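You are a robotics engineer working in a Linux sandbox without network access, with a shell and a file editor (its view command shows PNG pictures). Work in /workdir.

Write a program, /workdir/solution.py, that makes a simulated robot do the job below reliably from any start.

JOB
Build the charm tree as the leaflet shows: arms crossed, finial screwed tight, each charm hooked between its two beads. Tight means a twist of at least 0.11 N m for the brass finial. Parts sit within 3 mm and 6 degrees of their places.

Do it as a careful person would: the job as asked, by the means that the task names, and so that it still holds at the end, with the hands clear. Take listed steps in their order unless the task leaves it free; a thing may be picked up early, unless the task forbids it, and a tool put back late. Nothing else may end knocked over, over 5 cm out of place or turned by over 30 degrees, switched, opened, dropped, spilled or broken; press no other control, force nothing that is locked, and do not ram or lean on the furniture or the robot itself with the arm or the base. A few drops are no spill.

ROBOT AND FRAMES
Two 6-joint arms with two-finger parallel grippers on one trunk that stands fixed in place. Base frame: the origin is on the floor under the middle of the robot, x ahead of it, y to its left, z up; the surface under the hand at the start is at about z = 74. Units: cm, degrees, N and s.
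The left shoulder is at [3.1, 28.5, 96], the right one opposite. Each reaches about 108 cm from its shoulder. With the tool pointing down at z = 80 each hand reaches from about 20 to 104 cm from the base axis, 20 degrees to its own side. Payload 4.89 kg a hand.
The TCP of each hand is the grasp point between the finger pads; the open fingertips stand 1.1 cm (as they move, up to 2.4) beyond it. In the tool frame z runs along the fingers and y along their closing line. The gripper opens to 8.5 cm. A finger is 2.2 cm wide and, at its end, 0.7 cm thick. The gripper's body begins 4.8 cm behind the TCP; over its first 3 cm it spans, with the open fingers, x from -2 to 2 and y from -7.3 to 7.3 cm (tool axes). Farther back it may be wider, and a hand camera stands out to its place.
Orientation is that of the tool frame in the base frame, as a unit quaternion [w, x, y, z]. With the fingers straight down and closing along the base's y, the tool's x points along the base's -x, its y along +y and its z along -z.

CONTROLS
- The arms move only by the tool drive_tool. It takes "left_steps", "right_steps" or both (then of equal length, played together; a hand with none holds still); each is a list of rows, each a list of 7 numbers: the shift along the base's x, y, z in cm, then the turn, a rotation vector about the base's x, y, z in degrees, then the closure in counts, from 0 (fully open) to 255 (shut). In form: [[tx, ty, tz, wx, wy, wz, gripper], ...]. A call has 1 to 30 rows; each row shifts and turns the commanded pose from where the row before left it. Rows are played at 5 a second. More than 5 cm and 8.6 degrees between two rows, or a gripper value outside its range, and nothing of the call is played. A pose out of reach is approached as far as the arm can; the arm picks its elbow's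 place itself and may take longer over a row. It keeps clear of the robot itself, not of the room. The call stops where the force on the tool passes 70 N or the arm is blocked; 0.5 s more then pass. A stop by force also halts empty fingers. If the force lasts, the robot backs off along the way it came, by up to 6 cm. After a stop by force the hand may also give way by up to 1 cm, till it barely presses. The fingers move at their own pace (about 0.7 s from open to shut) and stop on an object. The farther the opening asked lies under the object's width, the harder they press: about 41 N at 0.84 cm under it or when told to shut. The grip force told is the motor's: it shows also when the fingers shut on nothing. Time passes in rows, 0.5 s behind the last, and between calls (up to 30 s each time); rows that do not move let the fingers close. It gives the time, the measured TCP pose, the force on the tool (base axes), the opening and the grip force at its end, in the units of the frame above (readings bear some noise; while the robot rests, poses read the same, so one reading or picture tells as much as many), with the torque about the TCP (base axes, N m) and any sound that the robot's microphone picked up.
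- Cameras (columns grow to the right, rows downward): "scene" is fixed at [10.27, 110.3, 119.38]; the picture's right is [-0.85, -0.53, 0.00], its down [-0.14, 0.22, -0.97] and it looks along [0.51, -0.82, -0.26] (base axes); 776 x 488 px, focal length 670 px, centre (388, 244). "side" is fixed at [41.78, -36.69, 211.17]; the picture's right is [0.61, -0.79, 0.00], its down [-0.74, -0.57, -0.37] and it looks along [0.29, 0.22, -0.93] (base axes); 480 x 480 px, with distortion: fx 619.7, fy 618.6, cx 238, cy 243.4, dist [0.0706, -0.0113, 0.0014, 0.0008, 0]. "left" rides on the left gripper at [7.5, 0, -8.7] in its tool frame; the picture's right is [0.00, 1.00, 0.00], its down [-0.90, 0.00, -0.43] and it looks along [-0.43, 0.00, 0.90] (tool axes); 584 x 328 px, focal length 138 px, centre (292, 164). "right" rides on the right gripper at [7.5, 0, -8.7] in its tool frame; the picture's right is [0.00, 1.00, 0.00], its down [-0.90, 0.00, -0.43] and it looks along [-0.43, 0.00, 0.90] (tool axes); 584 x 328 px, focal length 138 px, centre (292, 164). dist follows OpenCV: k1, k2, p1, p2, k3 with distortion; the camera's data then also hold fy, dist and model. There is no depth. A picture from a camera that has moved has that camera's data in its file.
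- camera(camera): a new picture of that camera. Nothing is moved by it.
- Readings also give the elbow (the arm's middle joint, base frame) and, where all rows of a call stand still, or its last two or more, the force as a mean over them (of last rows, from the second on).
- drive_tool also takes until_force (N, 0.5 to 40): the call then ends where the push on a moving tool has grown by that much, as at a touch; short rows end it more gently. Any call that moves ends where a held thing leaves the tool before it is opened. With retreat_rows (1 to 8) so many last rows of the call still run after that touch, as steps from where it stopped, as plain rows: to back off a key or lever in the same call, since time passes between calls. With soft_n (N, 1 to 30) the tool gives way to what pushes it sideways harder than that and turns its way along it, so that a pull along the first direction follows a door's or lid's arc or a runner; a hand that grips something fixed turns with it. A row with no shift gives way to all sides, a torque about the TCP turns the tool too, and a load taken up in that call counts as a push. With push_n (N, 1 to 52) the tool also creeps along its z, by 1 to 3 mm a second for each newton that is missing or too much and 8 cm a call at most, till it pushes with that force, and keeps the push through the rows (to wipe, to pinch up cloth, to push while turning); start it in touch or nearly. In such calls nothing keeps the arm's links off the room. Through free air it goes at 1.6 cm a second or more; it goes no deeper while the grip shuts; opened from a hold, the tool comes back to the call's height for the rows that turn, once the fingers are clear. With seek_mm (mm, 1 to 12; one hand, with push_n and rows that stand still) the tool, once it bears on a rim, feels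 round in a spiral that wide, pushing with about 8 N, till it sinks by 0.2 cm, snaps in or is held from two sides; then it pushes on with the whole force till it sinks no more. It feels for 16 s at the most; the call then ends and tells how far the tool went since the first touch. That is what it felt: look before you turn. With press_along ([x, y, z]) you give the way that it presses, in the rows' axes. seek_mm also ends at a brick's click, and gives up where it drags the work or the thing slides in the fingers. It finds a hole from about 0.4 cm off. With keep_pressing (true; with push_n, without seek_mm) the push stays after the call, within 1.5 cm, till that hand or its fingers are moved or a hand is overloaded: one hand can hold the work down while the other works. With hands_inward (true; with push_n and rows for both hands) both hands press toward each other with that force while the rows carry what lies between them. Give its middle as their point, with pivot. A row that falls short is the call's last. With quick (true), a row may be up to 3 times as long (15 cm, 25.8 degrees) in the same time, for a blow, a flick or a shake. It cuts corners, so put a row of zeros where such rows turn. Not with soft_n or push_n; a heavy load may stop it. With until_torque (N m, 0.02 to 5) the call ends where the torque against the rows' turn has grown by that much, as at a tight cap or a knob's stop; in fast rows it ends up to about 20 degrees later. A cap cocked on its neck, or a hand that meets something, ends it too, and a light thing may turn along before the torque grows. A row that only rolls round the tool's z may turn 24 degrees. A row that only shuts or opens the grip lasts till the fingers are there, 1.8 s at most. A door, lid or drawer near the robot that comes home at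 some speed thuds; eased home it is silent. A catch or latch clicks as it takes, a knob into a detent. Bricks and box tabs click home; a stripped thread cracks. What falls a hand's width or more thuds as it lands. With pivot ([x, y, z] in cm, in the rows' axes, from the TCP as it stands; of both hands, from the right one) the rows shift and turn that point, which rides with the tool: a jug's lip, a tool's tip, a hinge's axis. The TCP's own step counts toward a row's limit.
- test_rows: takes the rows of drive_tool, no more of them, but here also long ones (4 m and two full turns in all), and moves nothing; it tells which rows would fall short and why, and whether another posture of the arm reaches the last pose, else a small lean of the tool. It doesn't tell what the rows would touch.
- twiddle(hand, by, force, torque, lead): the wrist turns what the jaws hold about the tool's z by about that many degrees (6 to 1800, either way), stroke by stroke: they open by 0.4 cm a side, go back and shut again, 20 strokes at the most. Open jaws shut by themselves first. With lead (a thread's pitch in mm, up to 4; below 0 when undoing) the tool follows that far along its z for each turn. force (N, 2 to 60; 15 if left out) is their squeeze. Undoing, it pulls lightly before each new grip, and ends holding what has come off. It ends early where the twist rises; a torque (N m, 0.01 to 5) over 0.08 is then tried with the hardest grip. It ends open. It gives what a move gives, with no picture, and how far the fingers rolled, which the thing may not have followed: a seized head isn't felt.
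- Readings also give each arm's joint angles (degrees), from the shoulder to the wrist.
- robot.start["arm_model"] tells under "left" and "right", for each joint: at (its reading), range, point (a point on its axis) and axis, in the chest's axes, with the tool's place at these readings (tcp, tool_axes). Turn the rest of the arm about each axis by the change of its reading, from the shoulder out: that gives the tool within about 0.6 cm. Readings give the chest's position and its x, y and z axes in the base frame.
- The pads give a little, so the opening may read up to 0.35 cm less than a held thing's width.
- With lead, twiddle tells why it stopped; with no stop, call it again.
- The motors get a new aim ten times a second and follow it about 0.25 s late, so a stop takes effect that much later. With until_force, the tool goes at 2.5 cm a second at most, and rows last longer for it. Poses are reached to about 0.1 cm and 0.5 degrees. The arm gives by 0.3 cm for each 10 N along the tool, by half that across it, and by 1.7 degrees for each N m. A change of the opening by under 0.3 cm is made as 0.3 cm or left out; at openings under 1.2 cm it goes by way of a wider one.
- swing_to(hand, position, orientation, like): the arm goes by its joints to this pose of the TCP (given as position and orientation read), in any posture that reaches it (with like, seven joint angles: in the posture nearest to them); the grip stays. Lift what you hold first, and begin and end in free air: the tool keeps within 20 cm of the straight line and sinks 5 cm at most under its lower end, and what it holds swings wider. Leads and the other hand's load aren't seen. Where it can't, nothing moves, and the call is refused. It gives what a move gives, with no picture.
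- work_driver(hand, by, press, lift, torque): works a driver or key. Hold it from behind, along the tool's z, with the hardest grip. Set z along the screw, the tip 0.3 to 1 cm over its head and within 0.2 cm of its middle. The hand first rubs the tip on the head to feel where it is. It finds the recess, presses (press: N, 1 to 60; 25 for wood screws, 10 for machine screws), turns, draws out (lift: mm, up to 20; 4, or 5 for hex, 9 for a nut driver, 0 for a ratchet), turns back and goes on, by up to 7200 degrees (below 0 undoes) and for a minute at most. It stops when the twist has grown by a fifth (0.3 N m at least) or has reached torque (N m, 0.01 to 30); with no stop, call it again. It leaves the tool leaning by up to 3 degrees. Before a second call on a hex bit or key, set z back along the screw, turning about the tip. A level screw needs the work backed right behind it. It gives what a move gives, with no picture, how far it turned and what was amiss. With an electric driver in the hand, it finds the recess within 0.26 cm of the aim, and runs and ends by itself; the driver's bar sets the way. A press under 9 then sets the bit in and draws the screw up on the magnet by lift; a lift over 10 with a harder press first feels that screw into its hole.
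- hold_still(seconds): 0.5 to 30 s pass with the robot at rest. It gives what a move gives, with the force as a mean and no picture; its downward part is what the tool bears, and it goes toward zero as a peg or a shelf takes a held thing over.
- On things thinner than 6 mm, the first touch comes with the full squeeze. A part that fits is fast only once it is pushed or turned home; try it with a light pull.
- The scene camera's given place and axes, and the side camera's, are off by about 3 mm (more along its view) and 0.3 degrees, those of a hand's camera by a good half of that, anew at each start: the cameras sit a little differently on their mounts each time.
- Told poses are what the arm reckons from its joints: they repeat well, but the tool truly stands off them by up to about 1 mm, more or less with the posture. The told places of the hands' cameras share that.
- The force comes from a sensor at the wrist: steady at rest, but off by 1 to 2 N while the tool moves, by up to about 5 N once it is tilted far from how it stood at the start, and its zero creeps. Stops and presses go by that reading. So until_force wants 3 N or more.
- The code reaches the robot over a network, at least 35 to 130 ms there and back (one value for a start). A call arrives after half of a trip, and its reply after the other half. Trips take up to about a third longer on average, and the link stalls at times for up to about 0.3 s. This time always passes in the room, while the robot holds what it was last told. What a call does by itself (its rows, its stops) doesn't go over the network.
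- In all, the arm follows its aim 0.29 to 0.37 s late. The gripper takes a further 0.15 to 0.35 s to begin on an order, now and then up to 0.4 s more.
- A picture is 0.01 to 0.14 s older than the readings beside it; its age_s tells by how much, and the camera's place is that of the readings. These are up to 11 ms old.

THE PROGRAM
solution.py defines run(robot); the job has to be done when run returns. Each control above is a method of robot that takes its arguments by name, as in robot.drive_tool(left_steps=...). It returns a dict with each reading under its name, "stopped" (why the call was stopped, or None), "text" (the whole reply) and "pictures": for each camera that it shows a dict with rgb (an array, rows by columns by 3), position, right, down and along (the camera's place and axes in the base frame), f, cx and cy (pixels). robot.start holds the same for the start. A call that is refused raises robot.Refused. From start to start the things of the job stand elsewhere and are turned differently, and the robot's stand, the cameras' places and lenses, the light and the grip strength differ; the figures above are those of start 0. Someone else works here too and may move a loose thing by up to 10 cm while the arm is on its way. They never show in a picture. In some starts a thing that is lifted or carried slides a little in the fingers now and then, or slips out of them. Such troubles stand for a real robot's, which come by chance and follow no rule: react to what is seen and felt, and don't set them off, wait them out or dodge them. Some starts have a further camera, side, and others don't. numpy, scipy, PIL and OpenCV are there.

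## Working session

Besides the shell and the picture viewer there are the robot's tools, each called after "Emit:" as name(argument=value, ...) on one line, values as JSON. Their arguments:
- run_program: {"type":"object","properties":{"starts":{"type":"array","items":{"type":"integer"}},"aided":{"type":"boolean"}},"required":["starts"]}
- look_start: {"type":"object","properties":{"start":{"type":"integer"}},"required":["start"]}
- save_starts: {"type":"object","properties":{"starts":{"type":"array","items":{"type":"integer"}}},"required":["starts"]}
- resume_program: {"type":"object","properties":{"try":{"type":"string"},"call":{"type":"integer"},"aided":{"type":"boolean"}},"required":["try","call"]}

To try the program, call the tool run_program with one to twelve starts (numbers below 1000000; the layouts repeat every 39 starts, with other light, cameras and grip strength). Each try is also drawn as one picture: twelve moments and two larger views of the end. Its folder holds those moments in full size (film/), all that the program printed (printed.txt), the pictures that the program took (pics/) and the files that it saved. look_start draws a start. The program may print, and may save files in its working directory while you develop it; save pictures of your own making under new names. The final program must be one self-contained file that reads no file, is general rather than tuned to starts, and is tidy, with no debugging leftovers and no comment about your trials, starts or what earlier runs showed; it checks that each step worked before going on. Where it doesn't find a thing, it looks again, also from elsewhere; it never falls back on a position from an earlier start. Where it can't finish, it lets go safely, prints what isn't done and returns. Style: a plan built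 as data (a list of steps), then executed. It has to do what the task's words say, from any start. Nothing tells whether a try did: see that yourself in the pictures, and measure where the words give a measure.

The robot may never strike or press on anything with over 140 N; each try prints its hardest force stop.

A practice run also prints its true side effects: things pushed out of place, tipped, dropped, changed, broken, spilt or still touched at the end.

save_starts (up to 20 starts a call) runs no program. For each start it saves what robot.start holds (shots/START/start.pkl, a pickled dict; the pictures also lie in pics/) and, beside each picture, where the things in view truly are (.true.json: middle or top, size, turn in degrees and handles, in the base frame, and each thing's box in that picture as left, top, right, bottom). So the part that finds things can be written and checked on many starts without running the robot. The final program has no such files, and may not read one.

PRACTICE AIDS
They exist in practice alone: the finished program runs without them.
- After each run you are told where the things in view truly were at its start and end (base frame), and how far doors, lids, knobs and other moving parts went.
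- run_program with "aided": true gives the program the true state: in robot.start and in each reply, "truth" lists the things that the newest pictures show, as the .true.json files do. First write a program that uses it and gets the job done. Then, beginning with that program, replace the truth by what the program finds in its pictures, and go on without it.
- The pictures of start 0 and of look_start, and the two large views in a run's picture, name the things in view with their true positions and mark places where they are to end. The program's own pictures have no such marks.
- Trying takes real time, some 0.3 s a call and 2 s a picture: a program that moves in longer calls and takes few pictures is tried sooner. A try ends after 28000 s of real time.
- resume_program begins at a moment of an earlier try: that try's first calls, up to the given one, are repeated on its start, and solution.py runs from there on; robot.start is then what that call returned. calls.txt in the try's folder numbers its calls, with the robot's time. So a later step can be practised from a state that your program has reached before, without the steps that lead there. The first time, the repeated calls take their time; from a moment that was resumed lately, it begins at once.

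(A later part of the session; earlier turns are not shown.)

```bash
cd /workdir && cat src/h_job.py src/y_plan.py | sed -n 1,300p
```

```text
# ---------------------------------------------------------------------------------------------------
# Keeping track of the things on the table
# ---------------------------------------------------------------------------------------------------

class Watch(Hands):
    """The hands as observers. handled is the part last reached for, whose pose a setback puts in doubt."""

    def __init__(self, robot):
        super().__init__(robot)
        self.handled = None

    def survey(self):
        """Look over the whole table, and then from close by at each part that is not plainly where it was."""
        views, former = self.look_around(LOOKOUTS), self.bench.things
        fresh = Bench((), *table_span(views))
        tree = [thing for thing in self.bench.tree() if thing is not self.handled]
        fresh.things = still_built(tree, views, fresh) if tree else []
        take_stock(views, fresh)
        if fresh.missing():
            views += self.look_around(FURTHER_LOOKOUTS)
            take_stock(views, fresh)
        sure, unsure = Bench((), fresh.edge, fresh.ends), []
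        for thing in fresh.things:
            same = [old for old in former if old.kind == thing.kind and norm(old.middle() - thing.middle()) < 0.7
                    and old is not self.handled and old not in sure.things]
            if same or thing.kind in BULKY or not former:
                sure.things.append(same[0] if same else thing)
            else:
                unsure.append(thing)
        unsure = [old for old in former if old not in sure.things and old.kind in sure.missing()] + unsure
        self.bench = Bench(sure.things + unsure, sure.edge, sure.ends)
        for thing in unsure:
            if thing.kind in sure.missing() and (thing.kind.endswith('block') or self.study(thing, sure.things)):
                sure.things.append(thing)
            else:
                self.bench.things.remove(thing)
        for kind in sure.missing():
            self.seek(kind, views)

    def seek(self, kind, views):
        """Look from close by at the few places where a missing part, maybe fallen, seems to show."""
        tried = []
        for _, thing in suspects(kind, MODELS[kind].rests, views, self.bench):
            if len(tried) < 4 and all(norm(thing.middle() - middle) > 2.0 for middle in tried):
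                tried.append(thing.middle())
                if self.study(thing, self.bench.things):
                    self.bench.things.append(thing)
                    return

    def study(self, thing, things):
        """Look at a part from several sides and set its pose right; gives whether it is there at all."""
        views, expected, middle = [], thing.pose, thing.middle()
        for hand, pose in self.bench.close_lookouts(thing):
            with suppress(Setback):
                self.go(hand, pose)
                self.open(hand)
                views.append(self.look(hand))
        if len(views) < 2 or find_any_way_up(thing, views, things) < 0.2 + LEAST_MATCH[thing.kind] / 2:
            return False
        if thing.seat is not None and norm((thing.middle() - middle) / (0.7, 0.7, 1.4)) < 1:
            thing.pose = expected
        else:
            thing.seat = None
            thing.settle(0.35)
        return True

    def locate(self, group, view, spread, **how):
        """Set right, from close by, the poses of things that should be about where they were seen."""
        before = [thing.pose for thing in group]
        fit(group, [view], self.bench.things, spread, **how)
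        if gap(group[0].pose, before[0]) > 1.2 or not agrees(group[0], [view], self.bench.things):
            for thing, pose in zip(group, before):
                thing.pose = pose
            raise Setback(f'the {group[0].kind} is not where it should be')

    def locate_loose(self, thing, view):
        turning = 2 if thing.kind == 'arm' or lean(thing.pose) > 45 else 0
        self.locate([thing], view, (0.4, 0.4, 0, 0, 0, turning), frame=shift(*thing.middle()))

    def locate_tree(self, part, view, focus):
        """See where the tree stands, most exactly one part of it near a point."""
        tree = [part] + [thing for thing in self.bench.tree() if thing is not part]
        self.locate(tree, view, AS_A_TREE, frame=shift(*focus), focus=focus)
        if part.kind == 'arm':
            self.locate([part], view, (0.2, 0.2, 0.05, 0, 0.7, 1.5), frame=part.pose @ shift(z=0.7), focus=focus,
                        reaches=(3, 1.5))

    def seen_in_hand(self, view, guess, slips=(0,)):
        """How well the held part shows, and its pose in the tool's frame, if it slid down by about one of slips.

        It keeps to the guess unless the view speaks clearly against it. A part that hangs far down from
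        the fingers may also have swung in them.
        """
        thing, things = self.held.thing, self.bench.things
        upright = shift(*place(view.tool, (0, 0, 1.4))) @ turn(z=heading(view.tool @ turn(z=90)) - 90)
        spread = (0.05, 0.03, 0.4, 0.3, 0.3 if thing.kind in ('spacer', 'finial') else 1.5, 0.3)
        known, thing.pose = thing.pose, view.tool @ guess
        tried = [(1.2 * (match([thing], [view], things) or 0), guess)] if self.held.seen is not None else []

        def weigh(trust):
            tried.append((trust * (match([thing], [view], things) or 0), inv(view.tool) @ thing.pose))

        for slip in slips:
            thing.pose = shift(z=-slip) @ view.tool @ guess
            fit([thing], [view], things, spread, upright, thing.pose[:3, 3], (4, 2, 1.5))
            weigh(0.9 if slip else 1)
        if self.held.seen is not None and thing.kind.endswith(('mast', 'charm')):
            thing.pose = view.tool @ max(tried, key=lambda option: option[0])[1]
            fit([thing], [view], things, (0.3, 0.05, 1, 0.3, 5, 0.3), upright, reaches=(4, 3, 2, 1.5, 1.5))
            weigh(0.9)
        thing.pose = known
        return max(tried, key=lambda option: option[0])

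    def has_grip(self):
        return abs(self.width(self.held.hand) - self.held.grip.width) < 0.4

    def feel_grip(self):
        if not self.has_grip():
            raise Setback(f'the {self.held.thing.kind} is not rightly in the fingers')

    def regrip(self, change):
        """Allow for a change, in the tool's frame, of the held part's pose."""
        hand, thing, grip, seen = self.held
        self.held = Hold(hand, thing, grip._replace(pose=grip.pose @ inv(change)), seen)
        thing.pose = self.tool(hand) @ inv(self.held.grip.pose)

    def gauge_grip(self, view):
        """See whether the held part has slid in the fingers since it was last seen there, and allow for it."""
        self.feel_grip()
        _, thing, _, earlier = self.held
        agreement, seen = self.seen_in_hand(view, earlier, np.arange(0, thing.model.slack, 0.5))
        if agreement < LEAST_MATCH[thing.kind] / 2:
            raise Setback(f'the {thing.kind} has turned in the fingers')
        self.held = self.held._replace(seen=seen)
        self.regrip(seen @ inv(earlier))


# ---------------------------------------------------------------------------------------------------
# The job: taking a part, bringing it to its place, and checking it there
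# ---------------------------------------------------------------------------------------------------

NUDGES = sorted(((0.16 * (i + k % 2 / 2), 0.14 * k) for i in range(-4, 4) for k in range(-2, 3)),
                key=lambda nudge: np.hypot(nudge[0], 1.5 * nudge[1]))[:27]
TIGHT, PITCH = 0.2, 1.0
TRIES = 6


class Job(Watch):
    """The actions that a plan's steps can name; each raises Setback where it does not work out.

    results holds, for each step that is done, the part that it built in.
    """

    def __init__(self, robot, plan):
        super().__init__(robot)
        self.plan, self.site, self.results = plan, None, {}

    def frame(self, name):
        """The tree's frame, as given by the part that the step of this name built in."""
        part = self.results[name]
        return part.pose @ inv(part.seat)

    def tool_for(self, pose):
        """The tool's pose that gives the held part a pose."""
        return pose @ self.held.grip.pose

    def choose(self, thing, goals, way, rescue=False):
        """The easiest transfer of a thing that also has a clear way through the air, or None."""
        for transfer in islice(self.bench.transfers(thing, goals, way, rescue, self.held), 12):
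            _, hand, _, grip, goal = transfer
            start = self.tool(hand) if self.held else shift(z=LIFT) @ gripping(thing, grip)
            arrival = on_way(goal, way[0]) @ grip.pose
            if self.way(hand, start, arrival, PARKED[other(hand)], Hold(hand, thing, grip, None)):
                return transfer
        return None

    def aim(self, goals, way):
        """The one of the goals that the held part is best brought to."""
        transfer = self.choose(self.held.thing, goals, way)
        if transfer is None:
            raise Setback(f'the {self.held.thing.kind} cannot be brought to its place as it is held')
        return transfer.goal

    def take(self, transfer):
        """Grip a part and lift it clear, farther if it slides on the way up."""
        _, hand, thing, grip, _ = transfer
        self.handled = thing
        self.open(hand, grip.width + OPEN_TO_TAKE)
        self.go(hand, way_in(gripping(thing, grip))[0])
        self.locate_loose(thing, self.look(hand))
        above, _, pose = way_in(gripping(thing, grip))
        self.slide(hand, above @ shift(z=0.5))
        self.guarded(hand, pose)
        before = thing.pose
        self.locate_loose(thing, self.look(hand))
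        if gap(thing.pose, before) > 0.5:
            raise Setback(f'the {thing.kind} has moved')
        self.shut(hand)
        x, _, z = place(inv(pose), self.tool(hand)[:3, 3])
        self.held = Hold(hand, thing, Grip(grip.pose @ shift(x, 0, z), grip.width), None)
        self.feel_grip()
        self.held = self.held._replace(seen=self.seen_in_hand(self.look(hand), inv(self.held.grip.pose))[1])
        height = thing.middle()[2] + LIFT
        for _ in range(3):
            if thing.middle()[2] < height - 0.3:
                self.slide(hand, shift(z=height - thing.middle()[2]) @ self.tool(hand), 0.6)
                self.gauge_grip(self.look(hand))

    def let_go(self, pose):
        """Open a little, which leaves the part in a pose, and draw the hand back."""
        hand, thing, grip, _ = self.held
        self.open(hand, max(self.width(hand), grip.width) + OPEN_TO_LEAVE)
        thing.pose = pose
        self.guarded(hand, way_in(self.tool(hand))[0])

    def set_down(self, goals):
        """Bring the held part to one of some goals on the bare table, and see that it rests there."""
        hand, thing, *_ = self.held
        goal = self.aim(goals, SETTING)
        self.go(hand, self.tool_for(SETTING[0] @ goal))
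        self.gauge_grip(self.look(hand))
        self.slide(hand, self.tool_for(SETTING[1] @ goal), 0.4, until_force=BUMP)
        self.slide(hand, self.tool_for(shift(z=-0.25) @ goal), 0.12, until_force=TOUCH)
        self.feel_grip()
        if thing.pose[2, 3] > goal[2, 3] + 0.7:
            self.slide(hand, shift(z=1.5) @ self.tool(hand), 0.5)
            raise Setback(f'there is something under the {thing.kind}')
        self.let_go(thing.pose)
        thing.settle(np.inf)
        self.locate_loose(thing, self.look(hand))

    def move(self, thing, goals):
        """Move a part to one of some goals on the bare table; gives whether there is a way to."""
        transfer = self.choose(thing, goals, SETTING, rescue=True)
        if transfer:
            self.take(transfer)
            self.set_down(goals)
        return transfer is not None

    def fetch(self, step, site):
        """Take a step's part so that it can be brought to a tree at a site, by way of open ground if need be.

        One that has fallen over comes first; if it is hemmed in, its neighbours are set aside.
        """
        kind, goals, way = step.kind, goals_for(step, site), step.way
        for _ in range(5):
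            fallen = [thing for thing in self.bench.loose(kind) if lean(thing.pose) > 10]
            things = fallen or self.bench.lined_up(self.undone(), site)
            for thing in things:
                if transfer := self.choose(thing, goals, way):
                    return self.take(transfer)
            if not (any(self.move(thing, self.bench.stopovers(thing, self.site, goals, way)) for thing in things)
                    or any(self.move(each, self.bench.resting_places(each, self.site))
                           for thing in things for each in self.bench.neighbours(thing))):
                break
        raise Setback(f'no {kind} is seen that can be brought to its place')

    def lower(self, pose, goal, way):
        """Lower the held part from a pose, slowly where it may touch; gives the height reached over a goal."""
        hand, thing, *_ = self.held
        _, mouth, end = (offset[2, 3] for offset in way)
        poses = []
        while (height := pose[2, 3] - goal[2, 3]) > end - 0.35:
            pose = shift(z=-0.35 if end + 0.9 < height < mouth - 0.5 else -0.12) @ pose
            poses.append(self.tool_for(pose))
        self.play(hand, poses, until_force=TOUCH)
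        self.feel_grip()
        return thing.pose[2, 3] - goal[2, 3]

    def touch_down(self, goal, way, nudge, height):
        """Bring the held part to a height, a nudge beside a goal, and lower it from there."""
        hand, thing, *_ = self.held
        aside = self.tool_for(goal)[:3, 1]
        x, y, _ = nudge @ np.array([np.cross(aside, (0, 0, 1)), aside])
        self.slide(hand, shift(z=max(goal[2, 3] + height - thing.pose[2, 3], 0)) @ self.tool(hand), 0.3, pause=0)
        self.slide(hand, self.tool_for(shift(x, y, height) @ goal), 0.4)
        return self.lower(shift(x, y, height) @ goal, goal, way)

    def sink(self, goal, way):
        """Lower the held part along a way of heights; gives whether it got down.

        A first stop may be a mere graze. Stopped again, it stands on the rim, and is lifted and tried a
        little to one side. Where the way down is too short to be judged by eye, the rim's height is felt first.
        """
        hand, thing, *_ = self.held
        clear, mouth, end = (offset[2, 3] for offset in way)
        height, down = clear - 0.5, end + min(0.8, 0.6 * (mouth - end))
        if mouth - end < 1:
            error = self.touch_down(goal, way, (0, 0.55), height) - mouth
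            self.regrip(shift(*(-error * self.tool(hand)[2, :3])))
            height = mouth + 0.4
        for nudge in NUDGES:
            reached = self.touch_down(goal, way, nudge, height)
            if reached > down:
                reached = self.lower(thing.pose, goal, way)
            if reached > end + 0.8 and abs(reached - mouth) > 0.35:
                with suppress(Setback):
                    self.gauge_grip(self.look(hand))
```

```bash
cd /workdir && cat src/h_job.py src/y_plan.py | sed -n 300,510p
```

```text
                    self.gauge_grip(self.look(hand))
                reached = thing.pose[2, 3] - goal[2, 3]
            if reached < down:
                return True
            height = reached + 0.45
        self.slide(hand, shift(z=clear - reached) @ self.tool(hand), 0.5)
        return False

    def hook(self, goal, way):
        """Lead the held charm's hook over the rod and down onto it; gives whether it got there."""
        hand, thing, *_ = self.held
        corners = [self.tool_for(goal @ offset) for offset in way]
        for stretch, stride in ((corners[1:2], 0.4), (corners[2:], 0.18)):
            poses = [pose for a, b in zip([self.tool(hand)] + stretch, stretch) for pose in line(a, b, stride)]
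            if self.play(hand, poses, until_force=TOUCH):
                break
        self.feel_grip()
        if gap(thing.pose, goal) < 0.65:
            return True
        reached = np.argmin([gap(self.tool(hand), corner) for corner in corners[:-1]])
        for corner in corners[reached::-1]:
            self.slide(hand, corner, 0.3)
        return False

    def build_in(self, step, fitting):
        """Take a step's part, see it and the tree from close by, fit it on, and see that it stays."""
        self.fetch(step, self.frame(step.on))
        hand, thing, *_ = self.held
        seat = inv(self.frame(step.on)) @ self.aim(goals_for(step, self.frame(step.on)), step.way)
        for _ in range(2):
            for up, aside in step.looks:
                goal = self.frame(step.on) @ seat
                over = self.tool_for(shift(z=up) @ goal @ step.way[0])
                self.go(hand, max((over @ shift(y=side) for side in (aside, -aside)), key=ARMS[hand].reaches))
                view = self.look(hand)
                self.gauge_grip(view)
                self.locate_tree(self.results[step.on], view, (goal @ step.way[1])[:3, 3])
            goal = self.frame(step.on) @ seat
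            self.slide(hand, self.tool_for(goal @ step.way[0]), 0.7)
            self.results[step.name], thing.seat = thing, seat
            if fitting(goal, step.way):
                break
            thing.seat = None
        else:
            raise Setback(f'the {thing.kind} does not go on')
        self.let_go(goal)
        self.locate([thing], self.look(hand), (0.2, 0.2, 0.2, 0, 0, 0), reaches=(3, 1.5))
        thing.pose = goal

    def stand_foot(self, step):
        """Stand the foot, square to the fingers, where the tree can be reached from all sides."""
        if not self.bench.all('foot'):
            raise Setback('the foot is not seen')
        self.site = self.bench.choose_site(self.plan)
        if self.site is None:
            raise Setback('there is no room for the tree')
        for thing in self.bench.in_the_way(self.site):
            if not self.move(thing, self.bench.resting_places(thing, self.site)):
                raise Setback(f'the {thing.kind} is in the way')
        self.fetch(step, self.site)
        foot = self.held.thing
        self.set_down(goals_for(step, self.site))
        self.results[step.name], foot.seat = foot, turn(z=90 * round(heading(inv(self.site) @ foot.pose) / 90))

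    def put_on(self, step):
        self.build_in(step, self.sink)

    def hang(self, step):
        self.build_in(step, self.hook)

    def screw_down(self, step):
        """Take the finial from straight above and turn it until the wrist feels it tight, twice over."""
        finial = self.handled = self.results[step.on]

        def effort(option):
            hand, pose, width = option[0], finial.pose @ option[1].pose, option[1].width + OPEN_TO_TAKE
            cost = strain(hand, way_in(pose), width, self.bench.balls(), self.bench.edge)
            return cost + np.nan_to_num(abs(ARMS[hand].joints(pose)[0, 5])) / 90 + gap(self.tool(hand), pose) / 50

        hand, grip = min(product(HANDS, grips_to(0.35, 2.95, AROUND, [0])), key=effort)
        self.open(hand, grip.width + OPEN_TO_TAKE)
        self.go(hand, way_in(finial.pose @ grip.pose)[0])
        self.locate_tree(finial, self.look(hand), finial.pose[:3, 3])
        above, _, pose = way_in(shift(*finial.pose[:3, 3]) @ turn(z=heading(finial.pose)) @ grip.pose)
        self.slide(hand, above @ shift(z=0.5))
        self.guarded(hand, pose)
        stops = 0
        for _ in range(7):
            reply = self.robot.twiddle(hand=hand, by=60 if stops else 720, force=15, torque=TIGHT, lead=PITCH)
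            stops = stops + 1 if 'torque asked for' in (self.note(reply) or '') else 0
            if stops == 2:
                break
        self.guarded(hand, way_in(self.tool(hand))[0])
        if stops < 2:
            raise Setback('the finial does not come tight')
        finial.pose, finial.seat = self.frame(step.on) @ step.seat, step.seat
        self.locate_tree(finial, self.look(hand), finial.pose[:3, 3])
        self.results[step.name] = finial

    def inspect(self, step):
        """Look over the finished tree."""
        self.review()
        if self.undone() == [step]:
            self.results[step.name] = self.results[step.on]

    def review(self):
        """Survey the table; a step whose part is not seen in its place is no longer done."""
        self.survey()
        self.results = {name: part for name, part in self.results.items() if part in self.bench.tree()}
        if 'foot' in self.results:
            self.site = self.frame('foot')

    def undone(self):
        return [step for step in self.plan if self.results.get(step.name) not in self.bench.tree()]

    def unload(self):
        """Empty the hands and draw them back. What is held goes onto open ground, or else straight down."""
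        if self.held:
            self.play(self.held.hand, [], pause=3)
        if self.held and self.held.thing.seat is None and self.has_grip():
            with suppress(Setback):
                self.set_down(self.bench.resting_places(self.held.thing, self.site))
        if self.held:
            hand, thing, *_ = self.held
            if thing.seat is not None:
                step = next(step for step in self.plan if self.results.get(step.name) is thing)
                self.let_go(self.frame(step.on) @ thing.seat)
            elif self.width(hand) > 0.3:
                height = (thing.balls()[:, 2] - thing.balls()[:, 3]).min() - TABLE
                self.slide(hand, shift(z=-max(height, 0)) @ self.tool(hand), 0.4, until_force=TOUCH)
                self.let_go(thing.pose)
            else:
                self.bench.things.remove(thing)
                self.let_go(thing.pose)
        for hand in HANDS:
            if gap(self.tool(hand), PARKED[hand]) > 2:
                self.slide(hand, self.tool(hand) @ shift(z=-3), 0.5, until_force=BUMP)

    def carry_out(self):
        """Do the steps in their order, each anew after a setback, and end with both hands empty and clear."""
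        mishaps, tries, upset = (Setback, self.robot.Refused), Counter(), True
        while upset or self.undone():
            name = 'looking round' if upset else self.undone()[0].name
            tries[name] += 1
            if tries[name] > TRIES:
                break
            try:
                if upset:
                    self.unload()
                    self.review()
                    tries[name], upset = 0, False
                else:
                    self.handled = None
                    self.undone()[0].action(self, self.undone()[0])
            except mishaps as mishap:
                print(f'{name}: {mishap}')
                upset = True
        with suppress(*mishaps):
            self.unload()
        for hand in HANDS:
            with suppress(*mishaps):
                self.park(hand)


# ---------------------------------------------------------------------------------------------------
# The plan, in the leaflet's order. A step has an action, the kind of part, the step whose part carries
# it, its seat in the tree's frame, the way to that seat, and the places (up, aside) from the start of
# that way at which the hand stops to look.
# ---------------------------------------------------------------------------------------------------

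Step = namedtuple('Step', 'name action kind on seat way looks', defaults=(None,) * 5)

LOWER, UPPER = shift(z=16.1), shift(z=21.5) @ turn(z=90)
HOOKING = [shift(-4, 0, 2.4), shift(-0.7, 0, 2.4), shift(-0.25, 0, 1.95), shift(0, 0, 1.4), shift(0, 0, 0.1)]
BESIDE, ABOVE = [(0, 3.5)], [(3, 0), (0, 0)]


def hanging(name, colour, arm, along):
    """The step that hangs a charm so far along an arm."""
    hub, facing = {'lower arm': (LOWER, 90), 'upper arm': (UPPER, -90)}[arm]
    return Step(name, Job.hang, colour + ' charm', arm, hub @ shift(along, 0, 0.33) @ turn(z=facing), HOOKING, [(0, 0)])


PLAN = [
    Step('foot', Job.stand_foot, 'foot', None, np.eye(4), SETTING),
    Step('mast', Job.put_on, 'mast', 'foot', shift(z=1.7), sinking(3.2, 1.9, 0), ABOVE),
    Step('lower arm', Job.put_on, 'arm', 'mast', LOWER, sinking(9.0, 6.65, 1.0), BESIDE),
    Step('spacer', Job.put_on, 'spacer', 'mast', shift(z=17.5), sinking(7.6, 5.25, 0), BESIDE),
    Step('upper arm', Job.put_on, 'arm', 'mast', UPPER, sinking(3.6, 1.25, 0), BESIDE),
    Step('finial', Job.put_on, 'finial', 'mast', shift(z=23.5), sinking(1.6, 0.5, 0), BESIDE),
    Step('finial tight', Job.screw_down, on='finial', seat=shift(z=22.9)),
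    hanging('first yellow charm', 'yellow', 'lower arm', -GAPS[0]),
    hanging('second yellow charm', 'yellow', 'lower arm', GAPS[0]),
    hanging('first red charm', 'red', 'lower arm', -GAPS[1]),
    hanging('second red charm', 'red', 'lower arm', GAPS[1]),
    hanging('first green charm', 'green', 'upper arm', GAPS[0]),
    hanging('second green charm', 'green', 'upper arm', -GAPS[0]),
    hanging('first blue charm', 'blue', 'upper arm', GAPS[1]),
    hanging('second blue charm', 'blue', 'upper arm', -GAPS[1]),
    Step('inspection', Job.inspect, on='foot'),
]


def run(robot):
    job = Job(robot, PLAN)
    job.carry_out()
    undone = [step.name for step in job.undone()]
    print('Not done: ' + ', '.join(undone) if undone else 'The charm tree is built.')
```

```bash
cd /workdir && ls && cat dev.py t_state.py t_cover.py && cat src/z_rec.py src/z_fault.py && cat build.py ed.py
```

```text
body.py
build.py
dev.py
ed.py
edges.json
explib.py
keep
lib.py
pics
runs
shots
show.py
solution.py
src
start0
study.py
t1.py
t2.py
t_across.py
t_along.py
t_any.py
t_bias.py
t_cal.py
t_cand.py
t_close.py
t_cover.py
t_drop.py
t_end.py
t_find.py
t_fing.py
t_flip.py
t_gauge.py
t_hang.py
t_hist.py
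t_loose.py
t_marg.py
t_marg2.py
t_mast2034.py
t_mc.py
t_mc2.py
t_moves.py
t_ov.py
t_prof.py
t_prof2.py
t_replay.py
t_scores.py
t_seek.py
t_sheet2034.py
t_show.py
t_sim.py
t_site.py
t_sites.py
t_span.py
t_state.py
t_stats.py
t_stops.py
t_tmp.py
t_truth.py
t_why.py
t_zoom.py
tools.py
v
from lib import *
import tools
KINDS={'round black foot':'foot','red mast':'mast','beaded arm':'arm','red spacer':'spacer','brass finial':'finial','mast block':'mast block','charm block':'charm block','yellow pouch charm':'yellow charm','red ball charm':'red charm','green pouch charm':'green charm','blue ball charm':'blue charm'}
def true_thing(t):
    k=KINDS[t['name']]; c=t['centre']; z=c[2]-t['size'][2]/2
    if k.endswith('charm'): z+=10.0
    return Thing(k,shift(c[0],c[1],z)@turn(z=t['yaw']))
def true_bench(s,edge):
    return Bench([true_thing(t) for t in tools.truth(s) if t['name'] in KINDS],edge)
import json
EDGES={int(k):v for k,v in json.load(open('/workdir/edges.json')).items()}
def layout(s):
    b=true_bench(s%39,EDGES[s%39])
    if not b.all('mast block'): b.things.append(Thing('mast block',shift(z=-.7)@b.all('mast')[0].pose))
    if not b.all('charm block'):
        c=[t for t in b.things if t.kind.endswith('charm')]; p=np.mean([t.pose[:3,3] for t in c],0)
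        b.things.append(Thing('charm block',shift(p[0],p[1],74)@turn(z=heading(c[0].pose))))
    return b
def tool_of(d,h):
    T=np.eye(4); T[:3,:3]=Rotation.from_quat(d[h+'_orientation'],scalar_first=True).as_matrix(); T[:3,3]=d[h+'_position']; return T
def overlay(v,things,k=3,box=None,gamma=.75,extra=None):
    shapes,shown=v.draw(things)
    im=cv2.resize(np.clip((v.picture['rgb']/255.)**gamma*255,0,255).astype(np.uint8),None,fx=k,fy=k,interpolation=cv2.INTER_CUBIC)
    for i,s in enumerate(shapes):
        if s.thing is not None and (shown==i).any(): cv2.polylines(im,[((s.pixels+.5)*k*16-8).astype(np.int32)],True,(0,255,255),1,cv2.LINE_AA,4)
    if extra is not None:
        for p,c in extra:
            for q in p: cv2.circle(im,tuple(((q+.5)*k).astype(int)),1,c,-1)
    if box is not None: im=im[max(0,int(box[1]*k)):int(box[3]*k),max(0,int(box[0]*k)):int(box[2]*k)]
    return im
import pickle
from dev import *
class FakeRobot:
    start={}
def job_at(f,other_tool=None):
    r=pickle.load(open(f,'rb'))
    j=Job(FakeRobot(),PLAN); things=[]
    for k,p,s in r['things']:
        t=Thing(k,p); t.seat=s; things.append(t)
    j.bench=Bench(things,r['edge']); j.site=r['site']; j.results={k:things[i] for k,i in r['results'].items()}; j.lenses=r['lenses']
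    if r['held']:
        h=list(r['held'])+[None,None]; j.held=Hold(h[0],things[h[1]],Grip(h[2],h[3] if np.isscalar(h[3]) else r['width']),h[4])
    set_tool(j,r['hand'],r['tool'],r['width']); set_tool(j,other(r['hand']),PARKED[other(r['hand'])],8.5)
    v=View(r['picture'],r['tool'],r['width'])
    if r['hand'] in j.lenses: v.correct(*j.lenses[r['hand']])
    return j,v,r
def set_tool(j,h,T,w):
    j.readings[h+'_position']=T[:3,3]; j.readings[h+'_orientation']=Rotation.from_matrix(T[:3,:3]).as_quat(scalar_first=True); j.readings[h+'_grip_width']=w
# can a part that lies at a random place near its way be brought to the tree?
from t_state import *
import glob,time,sys
np.set_printoptions(precision=1,suppress=True,linewidth=200)
rng=np.random.default_rng(int(sys.argv[1])); T0=time.time(); res={}; WHY=['']
def plan(j,step,thing,depth=0):
    goals=goals_for(step,j.frame(step.on))
    if next(j.bench.transfers([thing],goals,step.way),None): return depth
    if depth==3: WHY[0]+=' loops'; return None
    tr=next(j.bench.transfers([thing],j.bench.stopovers(thing,j.site,goals,step.way),SETTING,True),None)
    if not tr:
        G=[*thing.model.grips,*thing.rescues()]; goals=j.bench.resting_places(thing,j.site)
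        ok=[(h,g) for h in HANDS for g in G if j.bench.taking(h,thing,g)<np.inf]
        reach=sum(not np.isnan(ARMS[h].joints(way_in(gripping(thing,g)))).any() for h in HANDS for g in G)
        bare=sum(Bench([thing],j.bench.edge).taking(h,thing,g)<np.inf for h in HANDS for g in G)
        WHY[0]+=f' depth {depth} reach {reach} bare {bare} takes {len(ok)} goals {len(goals)}'
        return None
    thing.pose=tr.goal; thing.settle(np.inf); WHY[0]+=' ->%.0f,%.0f lean %.0f'%(*thing.middle()[:2],lean(thing.pose))
    return plan(j,step,thing,depth+1)
for d in rng.permutation(sorted(glob.glob('runs/013_start*[0-9]'))):
    seen=set()
    for f in sorted(glob.glob(d+'/v[0-9]*.pkl')):
        r=pickle.load(open(f,'rb'))
        if not r['tag'].startswith('build_in') or not r['held'] or time.time()-T0>480: continue
        j,v,r=job_at(f); step=j.undone()[0]; thing=j.held.thing; j.held=None
        if step.name in seen or (len(sys.argv)>2 and sys.argv[2] not in step.kind) or ('charm' in step.kind and rng.random()<.6): continue
        seen.add(step.name); site=j.frame('foot')
        src=next(t for t in job_at(f[:-7]+'%03d.pkl'%(int(f[-7:-4])-1))[0].bench.things if t.kind==thing.kind and t.seat is None).pose[:2,3]
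        for rest in [thing.model.rests[-1]]+([thing.model.rests[1]] if 'charm' in step.kind else []):
            while 1:
                p=src+(site[:2,3]-src)*rng.random()+rng.normal(0,5,2)
                thing.pose=shift(*p,TABLE)@turn(z=rng.uniform(0,360))@rest.pose@turn(z=rng.uniform(0,360) if thing.kind not in('mast','arm') else 0)
                if apart(thing.balls(),j.bench.balls([thing]))>.5 and thing.balls()[:,0].min()>j.bench.edge: break
            thing.settle(.35)
            room=apart(thing.balls(),j.bench.balls([thing])); where=thing.middle(); ln=lean(thing.pose); hd=heading(thing.pose@turn(y=-90))
            WHY[0]=''; t0=time.time(); n=plan(j,step,thing)
            WHY[0]+=' %.0fs'%(time.time()-t0); key=thing.kind.split()[-1]+(' lying' if ln>10 else ' upright'); res.setdefault(key,[]).append(n); res.setdefault('time',[]).append(int(time.time()-t0)//5*5)
            if n is None: print(f[5:],step.name,where,'lean %.0f axis %.0f room %.1f from tree %.1f'%(ln,hd,room,norm(where[:2]-site[:2,3])),WHY[0],flush=True)
for k,a in res.items(): print(k,Counter(a))


import pickle as _pk, sys as _sys, time as _time, traceback as _tb
_n=[0]; _log=open('log.txt','w'); _calls=[0]; _t0=_time.time()
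_KINDS={'round black foot':'foot','red mast':'mast','beaded arm':'arm','red spacer':'spacer','brass finial':'finial','mast block':'mast block','charm block':'charm block','yellow pouch charm':'yellow charm','red ball charm':'red charm','green pouch charm':'green charm','blue ball charm':'blue charm'}
_MID={'foot':1.8,'mast':11.15,'arm':.7,'spacer':2,'finial':1.7,'mast block':1.3,'charm block':1.5}
def _L(self,*a):
    print('%6.1f c%03d'%(self.readings['time'],_calls[0]),*a,file=_log,flush=True)
def _r(a,n=2): return '('+' '.join(('%.'+str(n)+'f')%x for x in a)+')'
def _err(self,thing):
    ts=[t for t in (getattr(self,'truth',None) or []) if _KINDS.get(t['name'])==thing.kind]
    if not ts: return thing.kind+' no truth'
    mid=place(thing.pose,(0,0,_MID.get(thing.kind,-4.52)))
    t=min(ts,key=lambda t:norm(mid-t['centre']))
    sym={'foot':90,'mast':90,'arm':180}.get(thing.kind,360)
    return '%s err %s yaw %.1f lean %.1f/%s'%(thing.kind,_r(mid-t['centre']),0 if thing.kind in('spacer','finial') else (heading(thing.pose)-t['yaw']+sym/2)%sym-sym/2,lean(thing.pose),t.get('tilt',0))
def _look(self, hand):
    r=self.robot.camera(camera=hand); picture=r['pictures'][hand]
    f=_sys._getframe(1); tag=f.f_code.co_name+'-'+f.f_back.f_code.co_name
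    _n[0]+=1
    st=[(t.kind,t.pose,t.seat) for t in self.bench.things]
    held=None if not self.held else (self.held.hand,self.bench.things.index(self.held.thing),self.held.grip.pose,self.held.grip.width,self.held.seen)
    _pk.dump(dict(picture=picture,tool=self.tool(hand),width=self.width(hand),hand=hand,truth=r.get('truth'),tag=tag,things=st,held=held,edge=self.bench.edge,lenses=self.lenses,time=self.readings['time'],
        site=self.site,results={k:self.bench.things.index(t) for k,t in self.results.items() if t in self.bench.things}),open(f'v{_n[0]:03d}.pkl','wb'))
    self.truth=r.get('truth')
    _L(self,'look v%03d'%_n[0],hand,tag,_r(self.tool(hand)[:3,3],1),'tilt %.0f'%(180-lean(self.tool(hand))))
    view = View(picture, self.tool(hand), self.width(hand))
    return view.correct(*self.lenses[hand]) if hand in self.lenses else view
Hands.look=_look
def _wrap(cls,name,after=None,before=None):
    old=getattr(cls,name)
    def new(self,*a,**k):
        b=before(self,*a,**k) if before else None
        try: r=old(self,*a,**k)
        except Setback as e:
            _L(self,'SETBACK in',name,e); raise
        if after: after(self,b,r,*a,**k)
        return r
    setattr(cls,name,new)
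def _note(self,b,r,reply):
    h=self.held.hand if self.held else None
    if r or 'sound' in reply.get('text','').lower() or 'heard' in reply.get('text','').lower():
        _L(self,'  stop:',(r or '').replace('the force on the tool changed by as much as was asked','FORCE').split('; the commanded')[0][:170],'|',[(k,v) for k,v in reply.items() if 'sound' in k or 'heard' in k], (_r(self.readings[h+'_wrist_force'],1),_r(self.held.thing.pose[:3,3]),self.width(h)) if h else '')
_wrap(Hands,'note',_note)
_wrap(Job,'locate',lambda self,b,r,group,view,spread,**k:_L(self,'  locate',len(group),'moved',_r(group[0].pose[:3,3]-b[:3,3]),_err(self,group[0]),'match %.2f'%(match(group[:1],[view],self.bench.things) or -1)),lambda self,group,*a,**k:group[0].pose)
_wrap(Job,'gauge_grip',lambda self,b,r,view,*a:_L(self,'  gauge',_r(self.held.thing.middle()-b[0]),'turn %.1f'%step_between(inv(b[2]),inv(self.held.grip.pose))[4],'before',b[1],'after',_err(self,self.held.thing)),lambda self,view,*a:(self.held.thing.middle(),_err(self,self.held.thing),self.held.grip.pose))
for _nm in('sink','hook'): _wrap(Job,_nm,lambda self,b,r,goal,way:_L(self,'  fitted',r,_r(self.held.thing.pose[:3,3]-goal[:3,3]),'F',_r(self.readings[self.held.hand+'_wrist_force'],1)))
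_wrap(Job,'take',lambda self,b,r,*a:_L(self,'  took',self.held.thing.kind,self.held.hand,self.width(self.held.hand),'F',_r(self.readings[self.held.hand+'_wrist_force'],1)))
_wrap(Job,'survey',lambda self,b,r:_L(self,'survey',len(self.bench.things),'things; tree',len(self.bench.tree()),self.bench.missing(),[t.kind for t in self.bench.things if lean(t.pose)>20]))
_wrap(Job,'study',lambda self,b,r,thing,things:_L(self,'  study',r,'seat' if thing.seat is not None else 'loose',_r(b,1),_r(thing.middle(),1),_err(self,thing),'match %.2f'%_last[0]),lambda self,thing,things:thing.middle())
_last=[0]; _fawu=find_any_way_up
def find_any_way_up(*a):
    _last[0]=_fawu(*a); return _last[0]
_wrap(Hands,'travel_to'); _wrap(Hands,'guarded'); _wrap(Job,'feel_grip'); _wrap(Job,'unload'); _wrap(Job,'aim')
_wrap(Job,'set_down',lambda self,b,r,goals:_L(self,'  set down'))
_wrap(Job,'choose',lambda self,b,r,things,*a,**k:_L(self,'  choose',[t.kind for t in things],k,None if r is None else '%s cost %.1f lean %.0f tilt %.0f'%(r.hand,r.cost,lean(r.thing.pose),180-lean(r.grip.pose)),'%.1fs'%(_time.time()-b)),lambda self,*a,**k:_time.time())
_wrap(Job,'seen_in_hand',lambda self,b,r,view,guess,*a:_L(self,'  seen',_r(step_between(shift(z=-1.4)@guess,shift(z=-1.4)@r[1])),'match %.2f'%r[0],_err(self,self.held.thing)))
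def _step(step):
    def act(self,s):
        _L(self,'== STEP',s.name,'real %.0f'%(_time.time()-_t0))
        try: step.action(self,s)
        except Setback as e:
            _L(self,'!! FAILED',s.name,e); raise
    return step._replace(action=act)
PLAN=[_step(s) for s in PLAN]
class _Robot:
    def __init__(s,r): s.r=r
    def __getattr__(s,k):
        v=getattr(s.r,k)
        if k in('drive_tool','twiddle','camera','hold_still','swing_to','test_rows'):
            def f(*a,**kw):
                _calls[0]+=1; r=v(*a,**kw)
                if k=='twiddle': print('   twiddle',kw,r['time'],r['stopped'],r[kw['hand']+'_position'],r['text'][-150:].replace('\n',' '),file=_log,flush=True)
                return r
            return f
        return v
_run=run
def run(robot):
    _run(_Robot(robot)); print('real %.0f'%(_time.time()-_t0),file=_log,flush=True)


# dev only: open the fingers part-way through some carries, so that the recovery is exercised
_F = dict(rng=None, armed=None, plan=None, count=Counter())
_FAULT_KINDS = ['foot', 'mast', 'arm', 'spacer', 'finial', 'yellow charm', 'red charm', 'green charm', 'blue charm']
_FAULT_N = 3
_take0 = Job.take
def _take(self, transfer):
    if _F['rng'] is None:
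        _F['rng'] = rng = np.random.default_rng(int(self.robot.start['pictures']['left']['rgb'].astype(np.int64).sum()) % 2 ** 31)
        kinds = rng.choice(_FAULT_KINDS, _FAULT_N, replace=False)
        _F['plan'] = {(str(k), int(rng.integers(STOCK[str(k)]))): ('lift' if rng.random() < 0.2 else 'travel', rng.uniform(0.1, 1)) for k in kinds}
        _L(self, 'FAULT PLAN', _F['plan'])
    kind = transfer.thing.kind
    _F['armed'] = _F['plan'].pop((kind, _F['count'][kind]), None)
    _F['count'][kind] += 1
    return _take0(self, transfer)
Job.take = _take
_play0 = Hands.play
def _play(self, hand, poses, pause=1, **guard):
    if _F['armed'] and self.holds(hand) and len(poses) > 1:
        where = 'travel' if _sys._getframe(1).f_code.co_name == 'travel_to' else 'lift' if _sys._getframe(2).f_code.co_name == 'take' else None
        if where == _F['armed'][0]:
            k = max(1, int(len(poses) * _F['armed'][1])); _F['armed'] = None
            _play0(self, hand, poses[:k], pause=0)
            _L(self, 'DROP', self.held.thing.kind, where, k, len(poses), _r(self.held.thing.middle(), 1))
            count = int((WIDE_OPEN - self.held.grip.width - 1.2) / WIDTH_PER_COUNT)
            self.robot.drive_tool(**{hand + '_steps': [[0.0] * 6 + [count]] * 8})
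            self.note(self.robot.drive_tool(**{hand + '_steps': [[0.0] * 6 + [SHUT]] * 5}))
            raise Setback(f'the {self.held.thing.kind} has slipped out')
    return _play0(self, hand, poses, pause, **guard)
Hands.play = _play
import sys,glob,os
mode=sys.argv[1] if len(sys.argv)>1 else 'final'
files=[f for f in sorted(glob.glob('/workdir/src/[a-y]_*.py'))]
def text(extra=()): return ''.join(open(f).read() for f in files+[f'/workdir/src/{e}.py' for e in extra])
if __name__=='__main__':
    open('/workdir/solution.py','w').write(text(sys.argv[1:] if mode!='final' else ()))
def sub(f,a,b):
    f='/workdir/src/'+f+'.py'; s=open(f).read(); assert s.count(a)==1,(f,a,s.count(a)); open(f,'w').write(s.replace(a,b))
```

```bash
cd /workdir && ls -d tries/* runs/* 2>/dev/null | tail -20; find . -maxdepth 3 -path '*4073*' | head
```

```text
runs/026_start4030
runs/026_start4031
runs/026_start4035
runs/026_start4038
runs/026_start4041
runs/026_start4044
runs/026_start4045
runs/026_start4052
runs/027_start4056
runs/027_start4057
runs/027_start4059
runs/027_start4060
runs/027_start4061
runs/027_start4063
runs/027_start4064
runs/027_start4067
runs/027_start4068
runs/027_start4071
runs/027_start4072
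runs/027_start4073
./runs/027_start4073
./runs/027_start4073/film
./runs/027_start4073/calls.txt
./runs/027_start4073/solution.py
./runs/027_start4073/printed.txt
./runs/027_start4073/pics
./runs/027_start4073/film.png
```

```bash
cd /workdir && cat runs/027_start4073/printed.txt | head -40; sed -n 150,260p runs/027_start4073/calls.txt | cut -c1-200; cat src/g_robot.py; cat src/z_drop.py
```

```text
finial: the finial has slipped out
finial: no finial is seen that can be brought to its place
finial: no finial is seen that can be brought to its place
finial: no finial is seen that can be brought to its place
finial: no finial is seen that can be brought to its place
finial: no finial is seen that can be brought to its place
Not done: finial, finial tight, first yellow charm, second yellow charm, first red charm, second red charm, first green charm, second green charm, first blue charm, second blue charm, inspection
150 307.5 s drive_tool
151 307.6 s camera
152 311.2 s drive_tool
153 316.2 s drive_tool
154 319.1 s drive_tool
155 319.1 s camera
156 321.5 s drive_tool
157 321.6 s camera
158 326.0 s drive_tool
159 328.4 s drive_tool
160 328.4 s camera
161 330.8 s drive_tool
162 330.9 s camera
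163 333.2 s drive_tool
164 333.3 s camera
165 335.6 s drive_tool
166 335.7 s camera
167 346.0 s drive_tool
168 346.0 s camera
169 349.4 s drive_tool
170 349.4 s camera
171 356.2 s drive_tool
172 359.2 s drive_tool
173 359.3 s camera
174 363.0 s drive_tool
175 367.9 s drive_tool
176 370.9 s drive_tool
177 370.9 s camera
178 373.3 s drive_tool
179 373.4 s camera
180 377.8 s drive_tool
181 380.1 s drive_tool
182 380.2 s camera
183 382.5 s drive_tool
184 382.6 s camera
185 385.2 s drive_tool
186 385.2 s camera
187 387.6 s drive_tool
188 387.7 s camera
189 398.4 s drive_tool
190 398.4 s camera
191 401.8 s drive_tool
192 401.8 s camera
193 408.6 s drive_tool
194 411.6 s drive_tool
195 411.7 s camera
196 414.9 s drive_tool
197 419.9 s drive_tool
198 422.7 s drive_tool
199 422.8 s camera
200 425.1 s drive_tool
201 425.2 s camera
202 429.6 s drive_tool
203 431.9 s drive_tool
204 432.0 s camera
205 434.3 s drive_tool
206 434.4 s camera
207 436.8 s drive_tool
208 436.8 s camera
209 439.3 s drive_tool
210 439.4 s camera
211 450.4 s drive_tool
212 450.5 s camera
213 453.9 s drive_tool
214 453.9 s camera
215 460.7 s drive_tool
216 463.7 s drive_tool
217 463.8 s camera
218 467.1 s drive_tool
219 472.1 s drive_tool
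220 474.9 s drive_tool
221 474.9 s camera
222 477.3 s drive_tool
223 477.4 s camera
224 481.8 s drive_tool
225 484.2 s drive_tool
226 484.2 s camera
227 486.6 s drive_tool
228 486.7 s camera
229 489.2 s drive_tool
230 489.3 s camera
231 491.6 s drive_tool
232 491.7 s camera
233 502.8 s drive_tool
234 502.9 s camera
235 506.2 s drive_tool
236 506.3 s camera
237 513.0 s drive_tool
238 516.1 s drive_tool
239 516.2 s camera
240 519.4 s drive_tool
241 524.3 s drive_tool
242 527.1 s drive_tool
243 527.1 s camera
244 529.5 s drive_tool
245 529.6 s camera
246 534.0 s drive_tool
247 536.4 s drive_tool
248 536.4 s camera
249 538.8 s drive_tool
250 538.9 s camera
251 541.2 s drive_tool
252 541.3 s camera
253 543.7 s drive_tool
254 543.7 s camera
255 554.8 s drive_tool
256 554.9 s camera
257 558.2 s drive_tool
258 558.3 s camera
259 565.1 s drive_tool
260 568.1 s drive_tool


# ---------------------------------------------------------------------------------------------------
# Moving and looking
# ---------------------------------------------------------------------------------------------------

Hold = namedtuple('Hold', 'hand thing grip seen')

WIDTH_PER_COUNT, SHUT = 0.0335, 255
TOUCH, BUMP = 4.0, 8.0
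PARKED = {'left': shift(52, 44, 113) @ DOWN, 'right': shift(52, -44, 113) @ DOWN}
LOOKOUTS = [('right', 71, -24, 110, 0), ('right', 91, -16, 108, 15), ('left', 71, 32, 110, 0),
            ('left', 93, 34, 108, 20), ('left', 91, 12, 108, 20), ('left', 72, 6, 110, 0)]
FURTHER_LOOKOUTS = [('left', 82, 20, 108, 5), ('left', 84, 52, 108, 5), ('left', 63, 18, 108, -10),
                    ('right', 78, -6, 109, 5), ('right', 84, -42, 108, 5), ('right', 63, -12, 108, -10)]


class Hands:
    """The robot's two hands and their cameras, with the bench that they must keep clear of."""

    def __init__(self, robot):
        self.robot, self.readings = robot, dict(robot.start)
        self.closure = dict.fromkeys(HANDS, 0)
        self.bench, self.held, self.lenses = Bench(), None, {}

    def tool(self, hand):
        w, x, y, z = self.readings[hand + '_orientation']
        pose = shift(*self.readings[hand + '_position'])
        pose[:3, :3] = Rotation.from_quat([x, y, z, w]).as_matrix()
        return pose

    def width(self, hand):
        return self.readings[hand + '_grip_width']

    def holds(self, hand):
        return self.held is not None and self.held.hand == hand

    def note(self, reply):
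        """Keep a reply's readings; gives why the call was stopped, if it was."""
        self.readings.update(reply)
        if self.held:
            self.held.thing.pose = self.tool(self.held.hand) @ inv(self.held.grip.pose)
        return reply['stopped']

    def play(self, hand, poses, pause=1, **guard):
        """Drive a hand from where it truly stands through poses; gives why it stopped early, if it did."""
        poses = [self.tool(hand), *poses]
        steps = [step_between(a, b) for a, b in zip(poses, poses[1:])] + [np.zeros(6)] * pause
        rows = [[*map(float, step), self.closure[hand]] for step in steps]
        for first in range(0, len(rows), 30):
            stopped = self.note(self.robot.drive_tool(**{hand + '_steps': rows[first:first + 30]}, **guard))
            if stopped and self.held and 'left the tool' in stopped:
                raise Setback(f'the {self.held.thing.kind} has slipped out')
            if stopped:
                return stopped
        return None

    def slide(self, hand, pose, stride=1.5, **guard):
        """A short straight move."""
        return self.play(hand, line(self.tool(hand), pose, stride), **guard)

    def open(self, hand, width=WIDE_OPEN):
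        if self.holds(hand):
            self.held = None
        closure = int(np.clip((WIDE_OPEN - width) / WIDTH_PER_COUNT, 0, SHUT))
        if closure != self.closure[hand]:
            self.closure[hand] = closure
            self.play(hand, [], pause=4)

    def shut(self, hand):
        self.closure[hand] = SHUT
        self.play(hand, [], pause=5)

    def guarded(self, hand, pose):
        """A short straight move in which nothing should be met."""
        if self.slide(hand, pose, 0.5, until_force=BUMP):
            raise Setback(f'the {hand} hand met something')

    def way(self, hand, start, goal, beside, hold=None):
        """A clear way for a hand, empty or with a hold, while the other hand stands at beside."""
        obstacles = np.vstack([self.bench.balls([hold.thing] if hold else []), ARMS[other(hand)].balls(beside)])
        if hold:
            load = hold.thing.balls(inv(hold.grip.pose))
            return ARMS[hand].route(start, goal, hold.grip.width, obstacles, self.bench.edge, load)
        return ARMS[hand].route(start, goal, self.width(hand), obstacles, self.bench.edge)

    def travel_to(self, hand, goal):
        """Bring a hand to a pose by a clear way, with a halt at each corner so that none is cut."""
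        legs = self.way(hand, self.tool(hand), goal, self.tool(other(hand)), self.held if self.holds(hand) else None)
        if legs is None:
            raise Setback(f'the {hand} hand has no clear way')
        poses = [self.tool(hand)]
        for leg in legs:
            for pose, following in zip(leg, leg[1:]):
                step = step_between(poses[-1], following)
                if norm(step[:3]) > 3.6 or norm(step[3:]) > 8.0:
                    poses += line(poses[-1], pose, 4.5, 8.4)
            if gap(poses[-1], leg[-1]) > 0.01 or leg is legs[-1]:
                poses += line(poses[-1], leg[-1], 4.5, 8.4) + [leg[-1]]
        stopped = self.play(hand, poses[1:], pause=0)
        if stopped or gap(self.tool(hand), goal) > 1.0:
            raise Setback(f'the {hand} hand did not arrive ({stopped or "out of reach"})')

    def park(self, hand):
        if gap(self.tool(hand), PARKED[hand]) > 2:
            self.travel_to(hand, PARKED[hand])

    def go(self, hand, goal):
        self.park(other(hand))
        self.travel_to(hand, goal)

    def look(self, hand):
        picture = self.robot.camera(camera=hand)['pictures'][hand]
        view = View(picture, self.tool(hand), self.width(hand))
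        return view.correct(*self.lenses[hand]) if hand in self.lenses else view

    def look_around(self, lookouts):
        """Views from (hand, x, y, z, tilt) with open fingers; the first ones also calibrate the cameras."""
        views = {hand: [] for hand in HANDS}
        for hand, x, y, z, tilt in lookouts:
            self.go(hand, shift(x, y, z) @ turn(y=-tilt) @ DOWN)
            self.open(hand)
            views[hand].append(self.look(hand))
        for hand in set(HANDS) - set(self.lenses):
            white = table_white(views[hand])
            offset = mount_offset([view.correct(white, np.zeros(3)) for view in views[hand]])
            self.lenses[hand] = white, offset
            for view in views[hand]:
                view.correct(1, offset)
        return views['left'] + views['right']


def close_lookouts(self, point, count=3):
    obstacles = np.vstack([self.bench.balls(), (*point, 3.0)])
    options = []
    for hand, yaw, tilt, back in product(HANDS, range(0, 360, 30), (-25, 0, 25, 50), (6, 10, 15)):
        pose = shift(*point) @ turn(z=yaw) @ turn(y=-tilt) @ DOWN @ shift(z=-back)
        sight = place(pose, (7.5, 0, -8.7)) - point
        sight /= norm(sight)
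        cost = strain(hand, [pose], WIDE_OPEN, obstacles, self.bench.edge) + back / 5
        cost += 5 * (apart(chain(point + 3 * sight, point + 14 * sight, 1.0), self.bench.balls()) < 0) + 3 * (sight[2] < 0.55)
        if cost < np.inf:
            options.append((cost, hand, pose, sight))
    chosen = []
    while options and len(chosen) < count:
        chosen.append(min(options, key=lambda o: o[0] + sum(0.5 * (o[1] != c[1]) + max(0, 50 - angle(o[3], c[3])) / 8 for c in chosen)))
    return [(hand, pose) for _, hand, pose, _ in chosen]


def run(robot):
    robot = _Robot(robot)
    job = Job(robot, PLAN); job.survey()
    rng = np.random.default_rng(int(abs(job.bench.all('foot')[0].pose[0, 3]) * 100))
    foot = job.bench.all('foot')[0]
    for kind in ['spacer', 'finial', 'arm', 'mast'] + [c + ' charm' for c in CHARMS] * 2:
        try:
            z = {'mast': 79, 'arm': 99, 'spacer': 99, 'finial': 99}.get(kind, 93)
            x, y = rng.uniform(job.bench.edge + 10, job.bench.edge + 18), rng.uniform(-8, 20)
            goals = [(shift(x + dx, y + dy, z + 4) @ turn(z=yaw), 0) for yaw in (45, 135, 225, 315) for dx, dy in ((0, 0), (0, 10), (0, -10))]
            job.take(job.bench.loose(kind), goals, SETTING)
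            hand, thing = job.held.hand, job.held.thing
            goal = job.aim(goals, SETTING) @ job.held.grip
            job.park(other(hand))
            way = np.vstack(job.way_to(hand, goal))
            k = int(len(way) * max(0, rng.uniform(-0.25, 1)))
            poses = [job.tool(hand)]
            for pose in way[:k + 1:2]: poses += line(poses[-1], pose, 4.5, 8.4)
            job.play(hand, poses[1:], pause=0)
            _L(job, 'DROP', kind, _r(thing.pose[:3, 3], 1))
            job.open(hand, thing.model.width + 1.0); job.bench.things.remove(thing)
            job.slide(hand, job.tool(hand) @ shift(z=-3)); job.note(robot.hold_still(seconds=3))
            job.look(hand)
        except (Setback, TypeError, ValueError) as e:
            _L(job, 'FAILED', kind, e)
            if job.held: job.bench.things.remove(job.held.thing); job.open(job.held.hand)
    seen = {}
    for look in LOOKOUTS + FURTHER_LOOKOUTS:
        job.look_around([look])
    truth = robot.camera(camera='scene').get('truth') or []
    _pk.dump(truth, open('truth.pkl', 'wb'))
    for t in truth:
        _L(job, 'TRUE', t['name'], t['centre'], t['yaw'], t.get('tilt'))
    for t in truth:
        if t['name'] in _KINDS and 'charm' in t['name'] and 'block' not in t['name'] and t.get('tilt', 0) < 20 and t['centre'][2] > 74:
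            job.bench.things.append(Thing(_KINDS[t['name']], shift(*t['centre']) @ shift(z=4.5)))
    for t in truth:
        if t['name'] in _KINDS and t.get('tilt', 0) > 20 and t['centre'][2] > 74:
            for hand, pose in close_lookouts(job, np.array(t['centre'])):
                try:
                    job.go(hand, pose); job.open(hand); _L(job, 'CLOSE', t['name'], t['centre']); job.look(hand)
                except Setback as e:
                    pass
    for hand in HANDS: job.park(hand)
```

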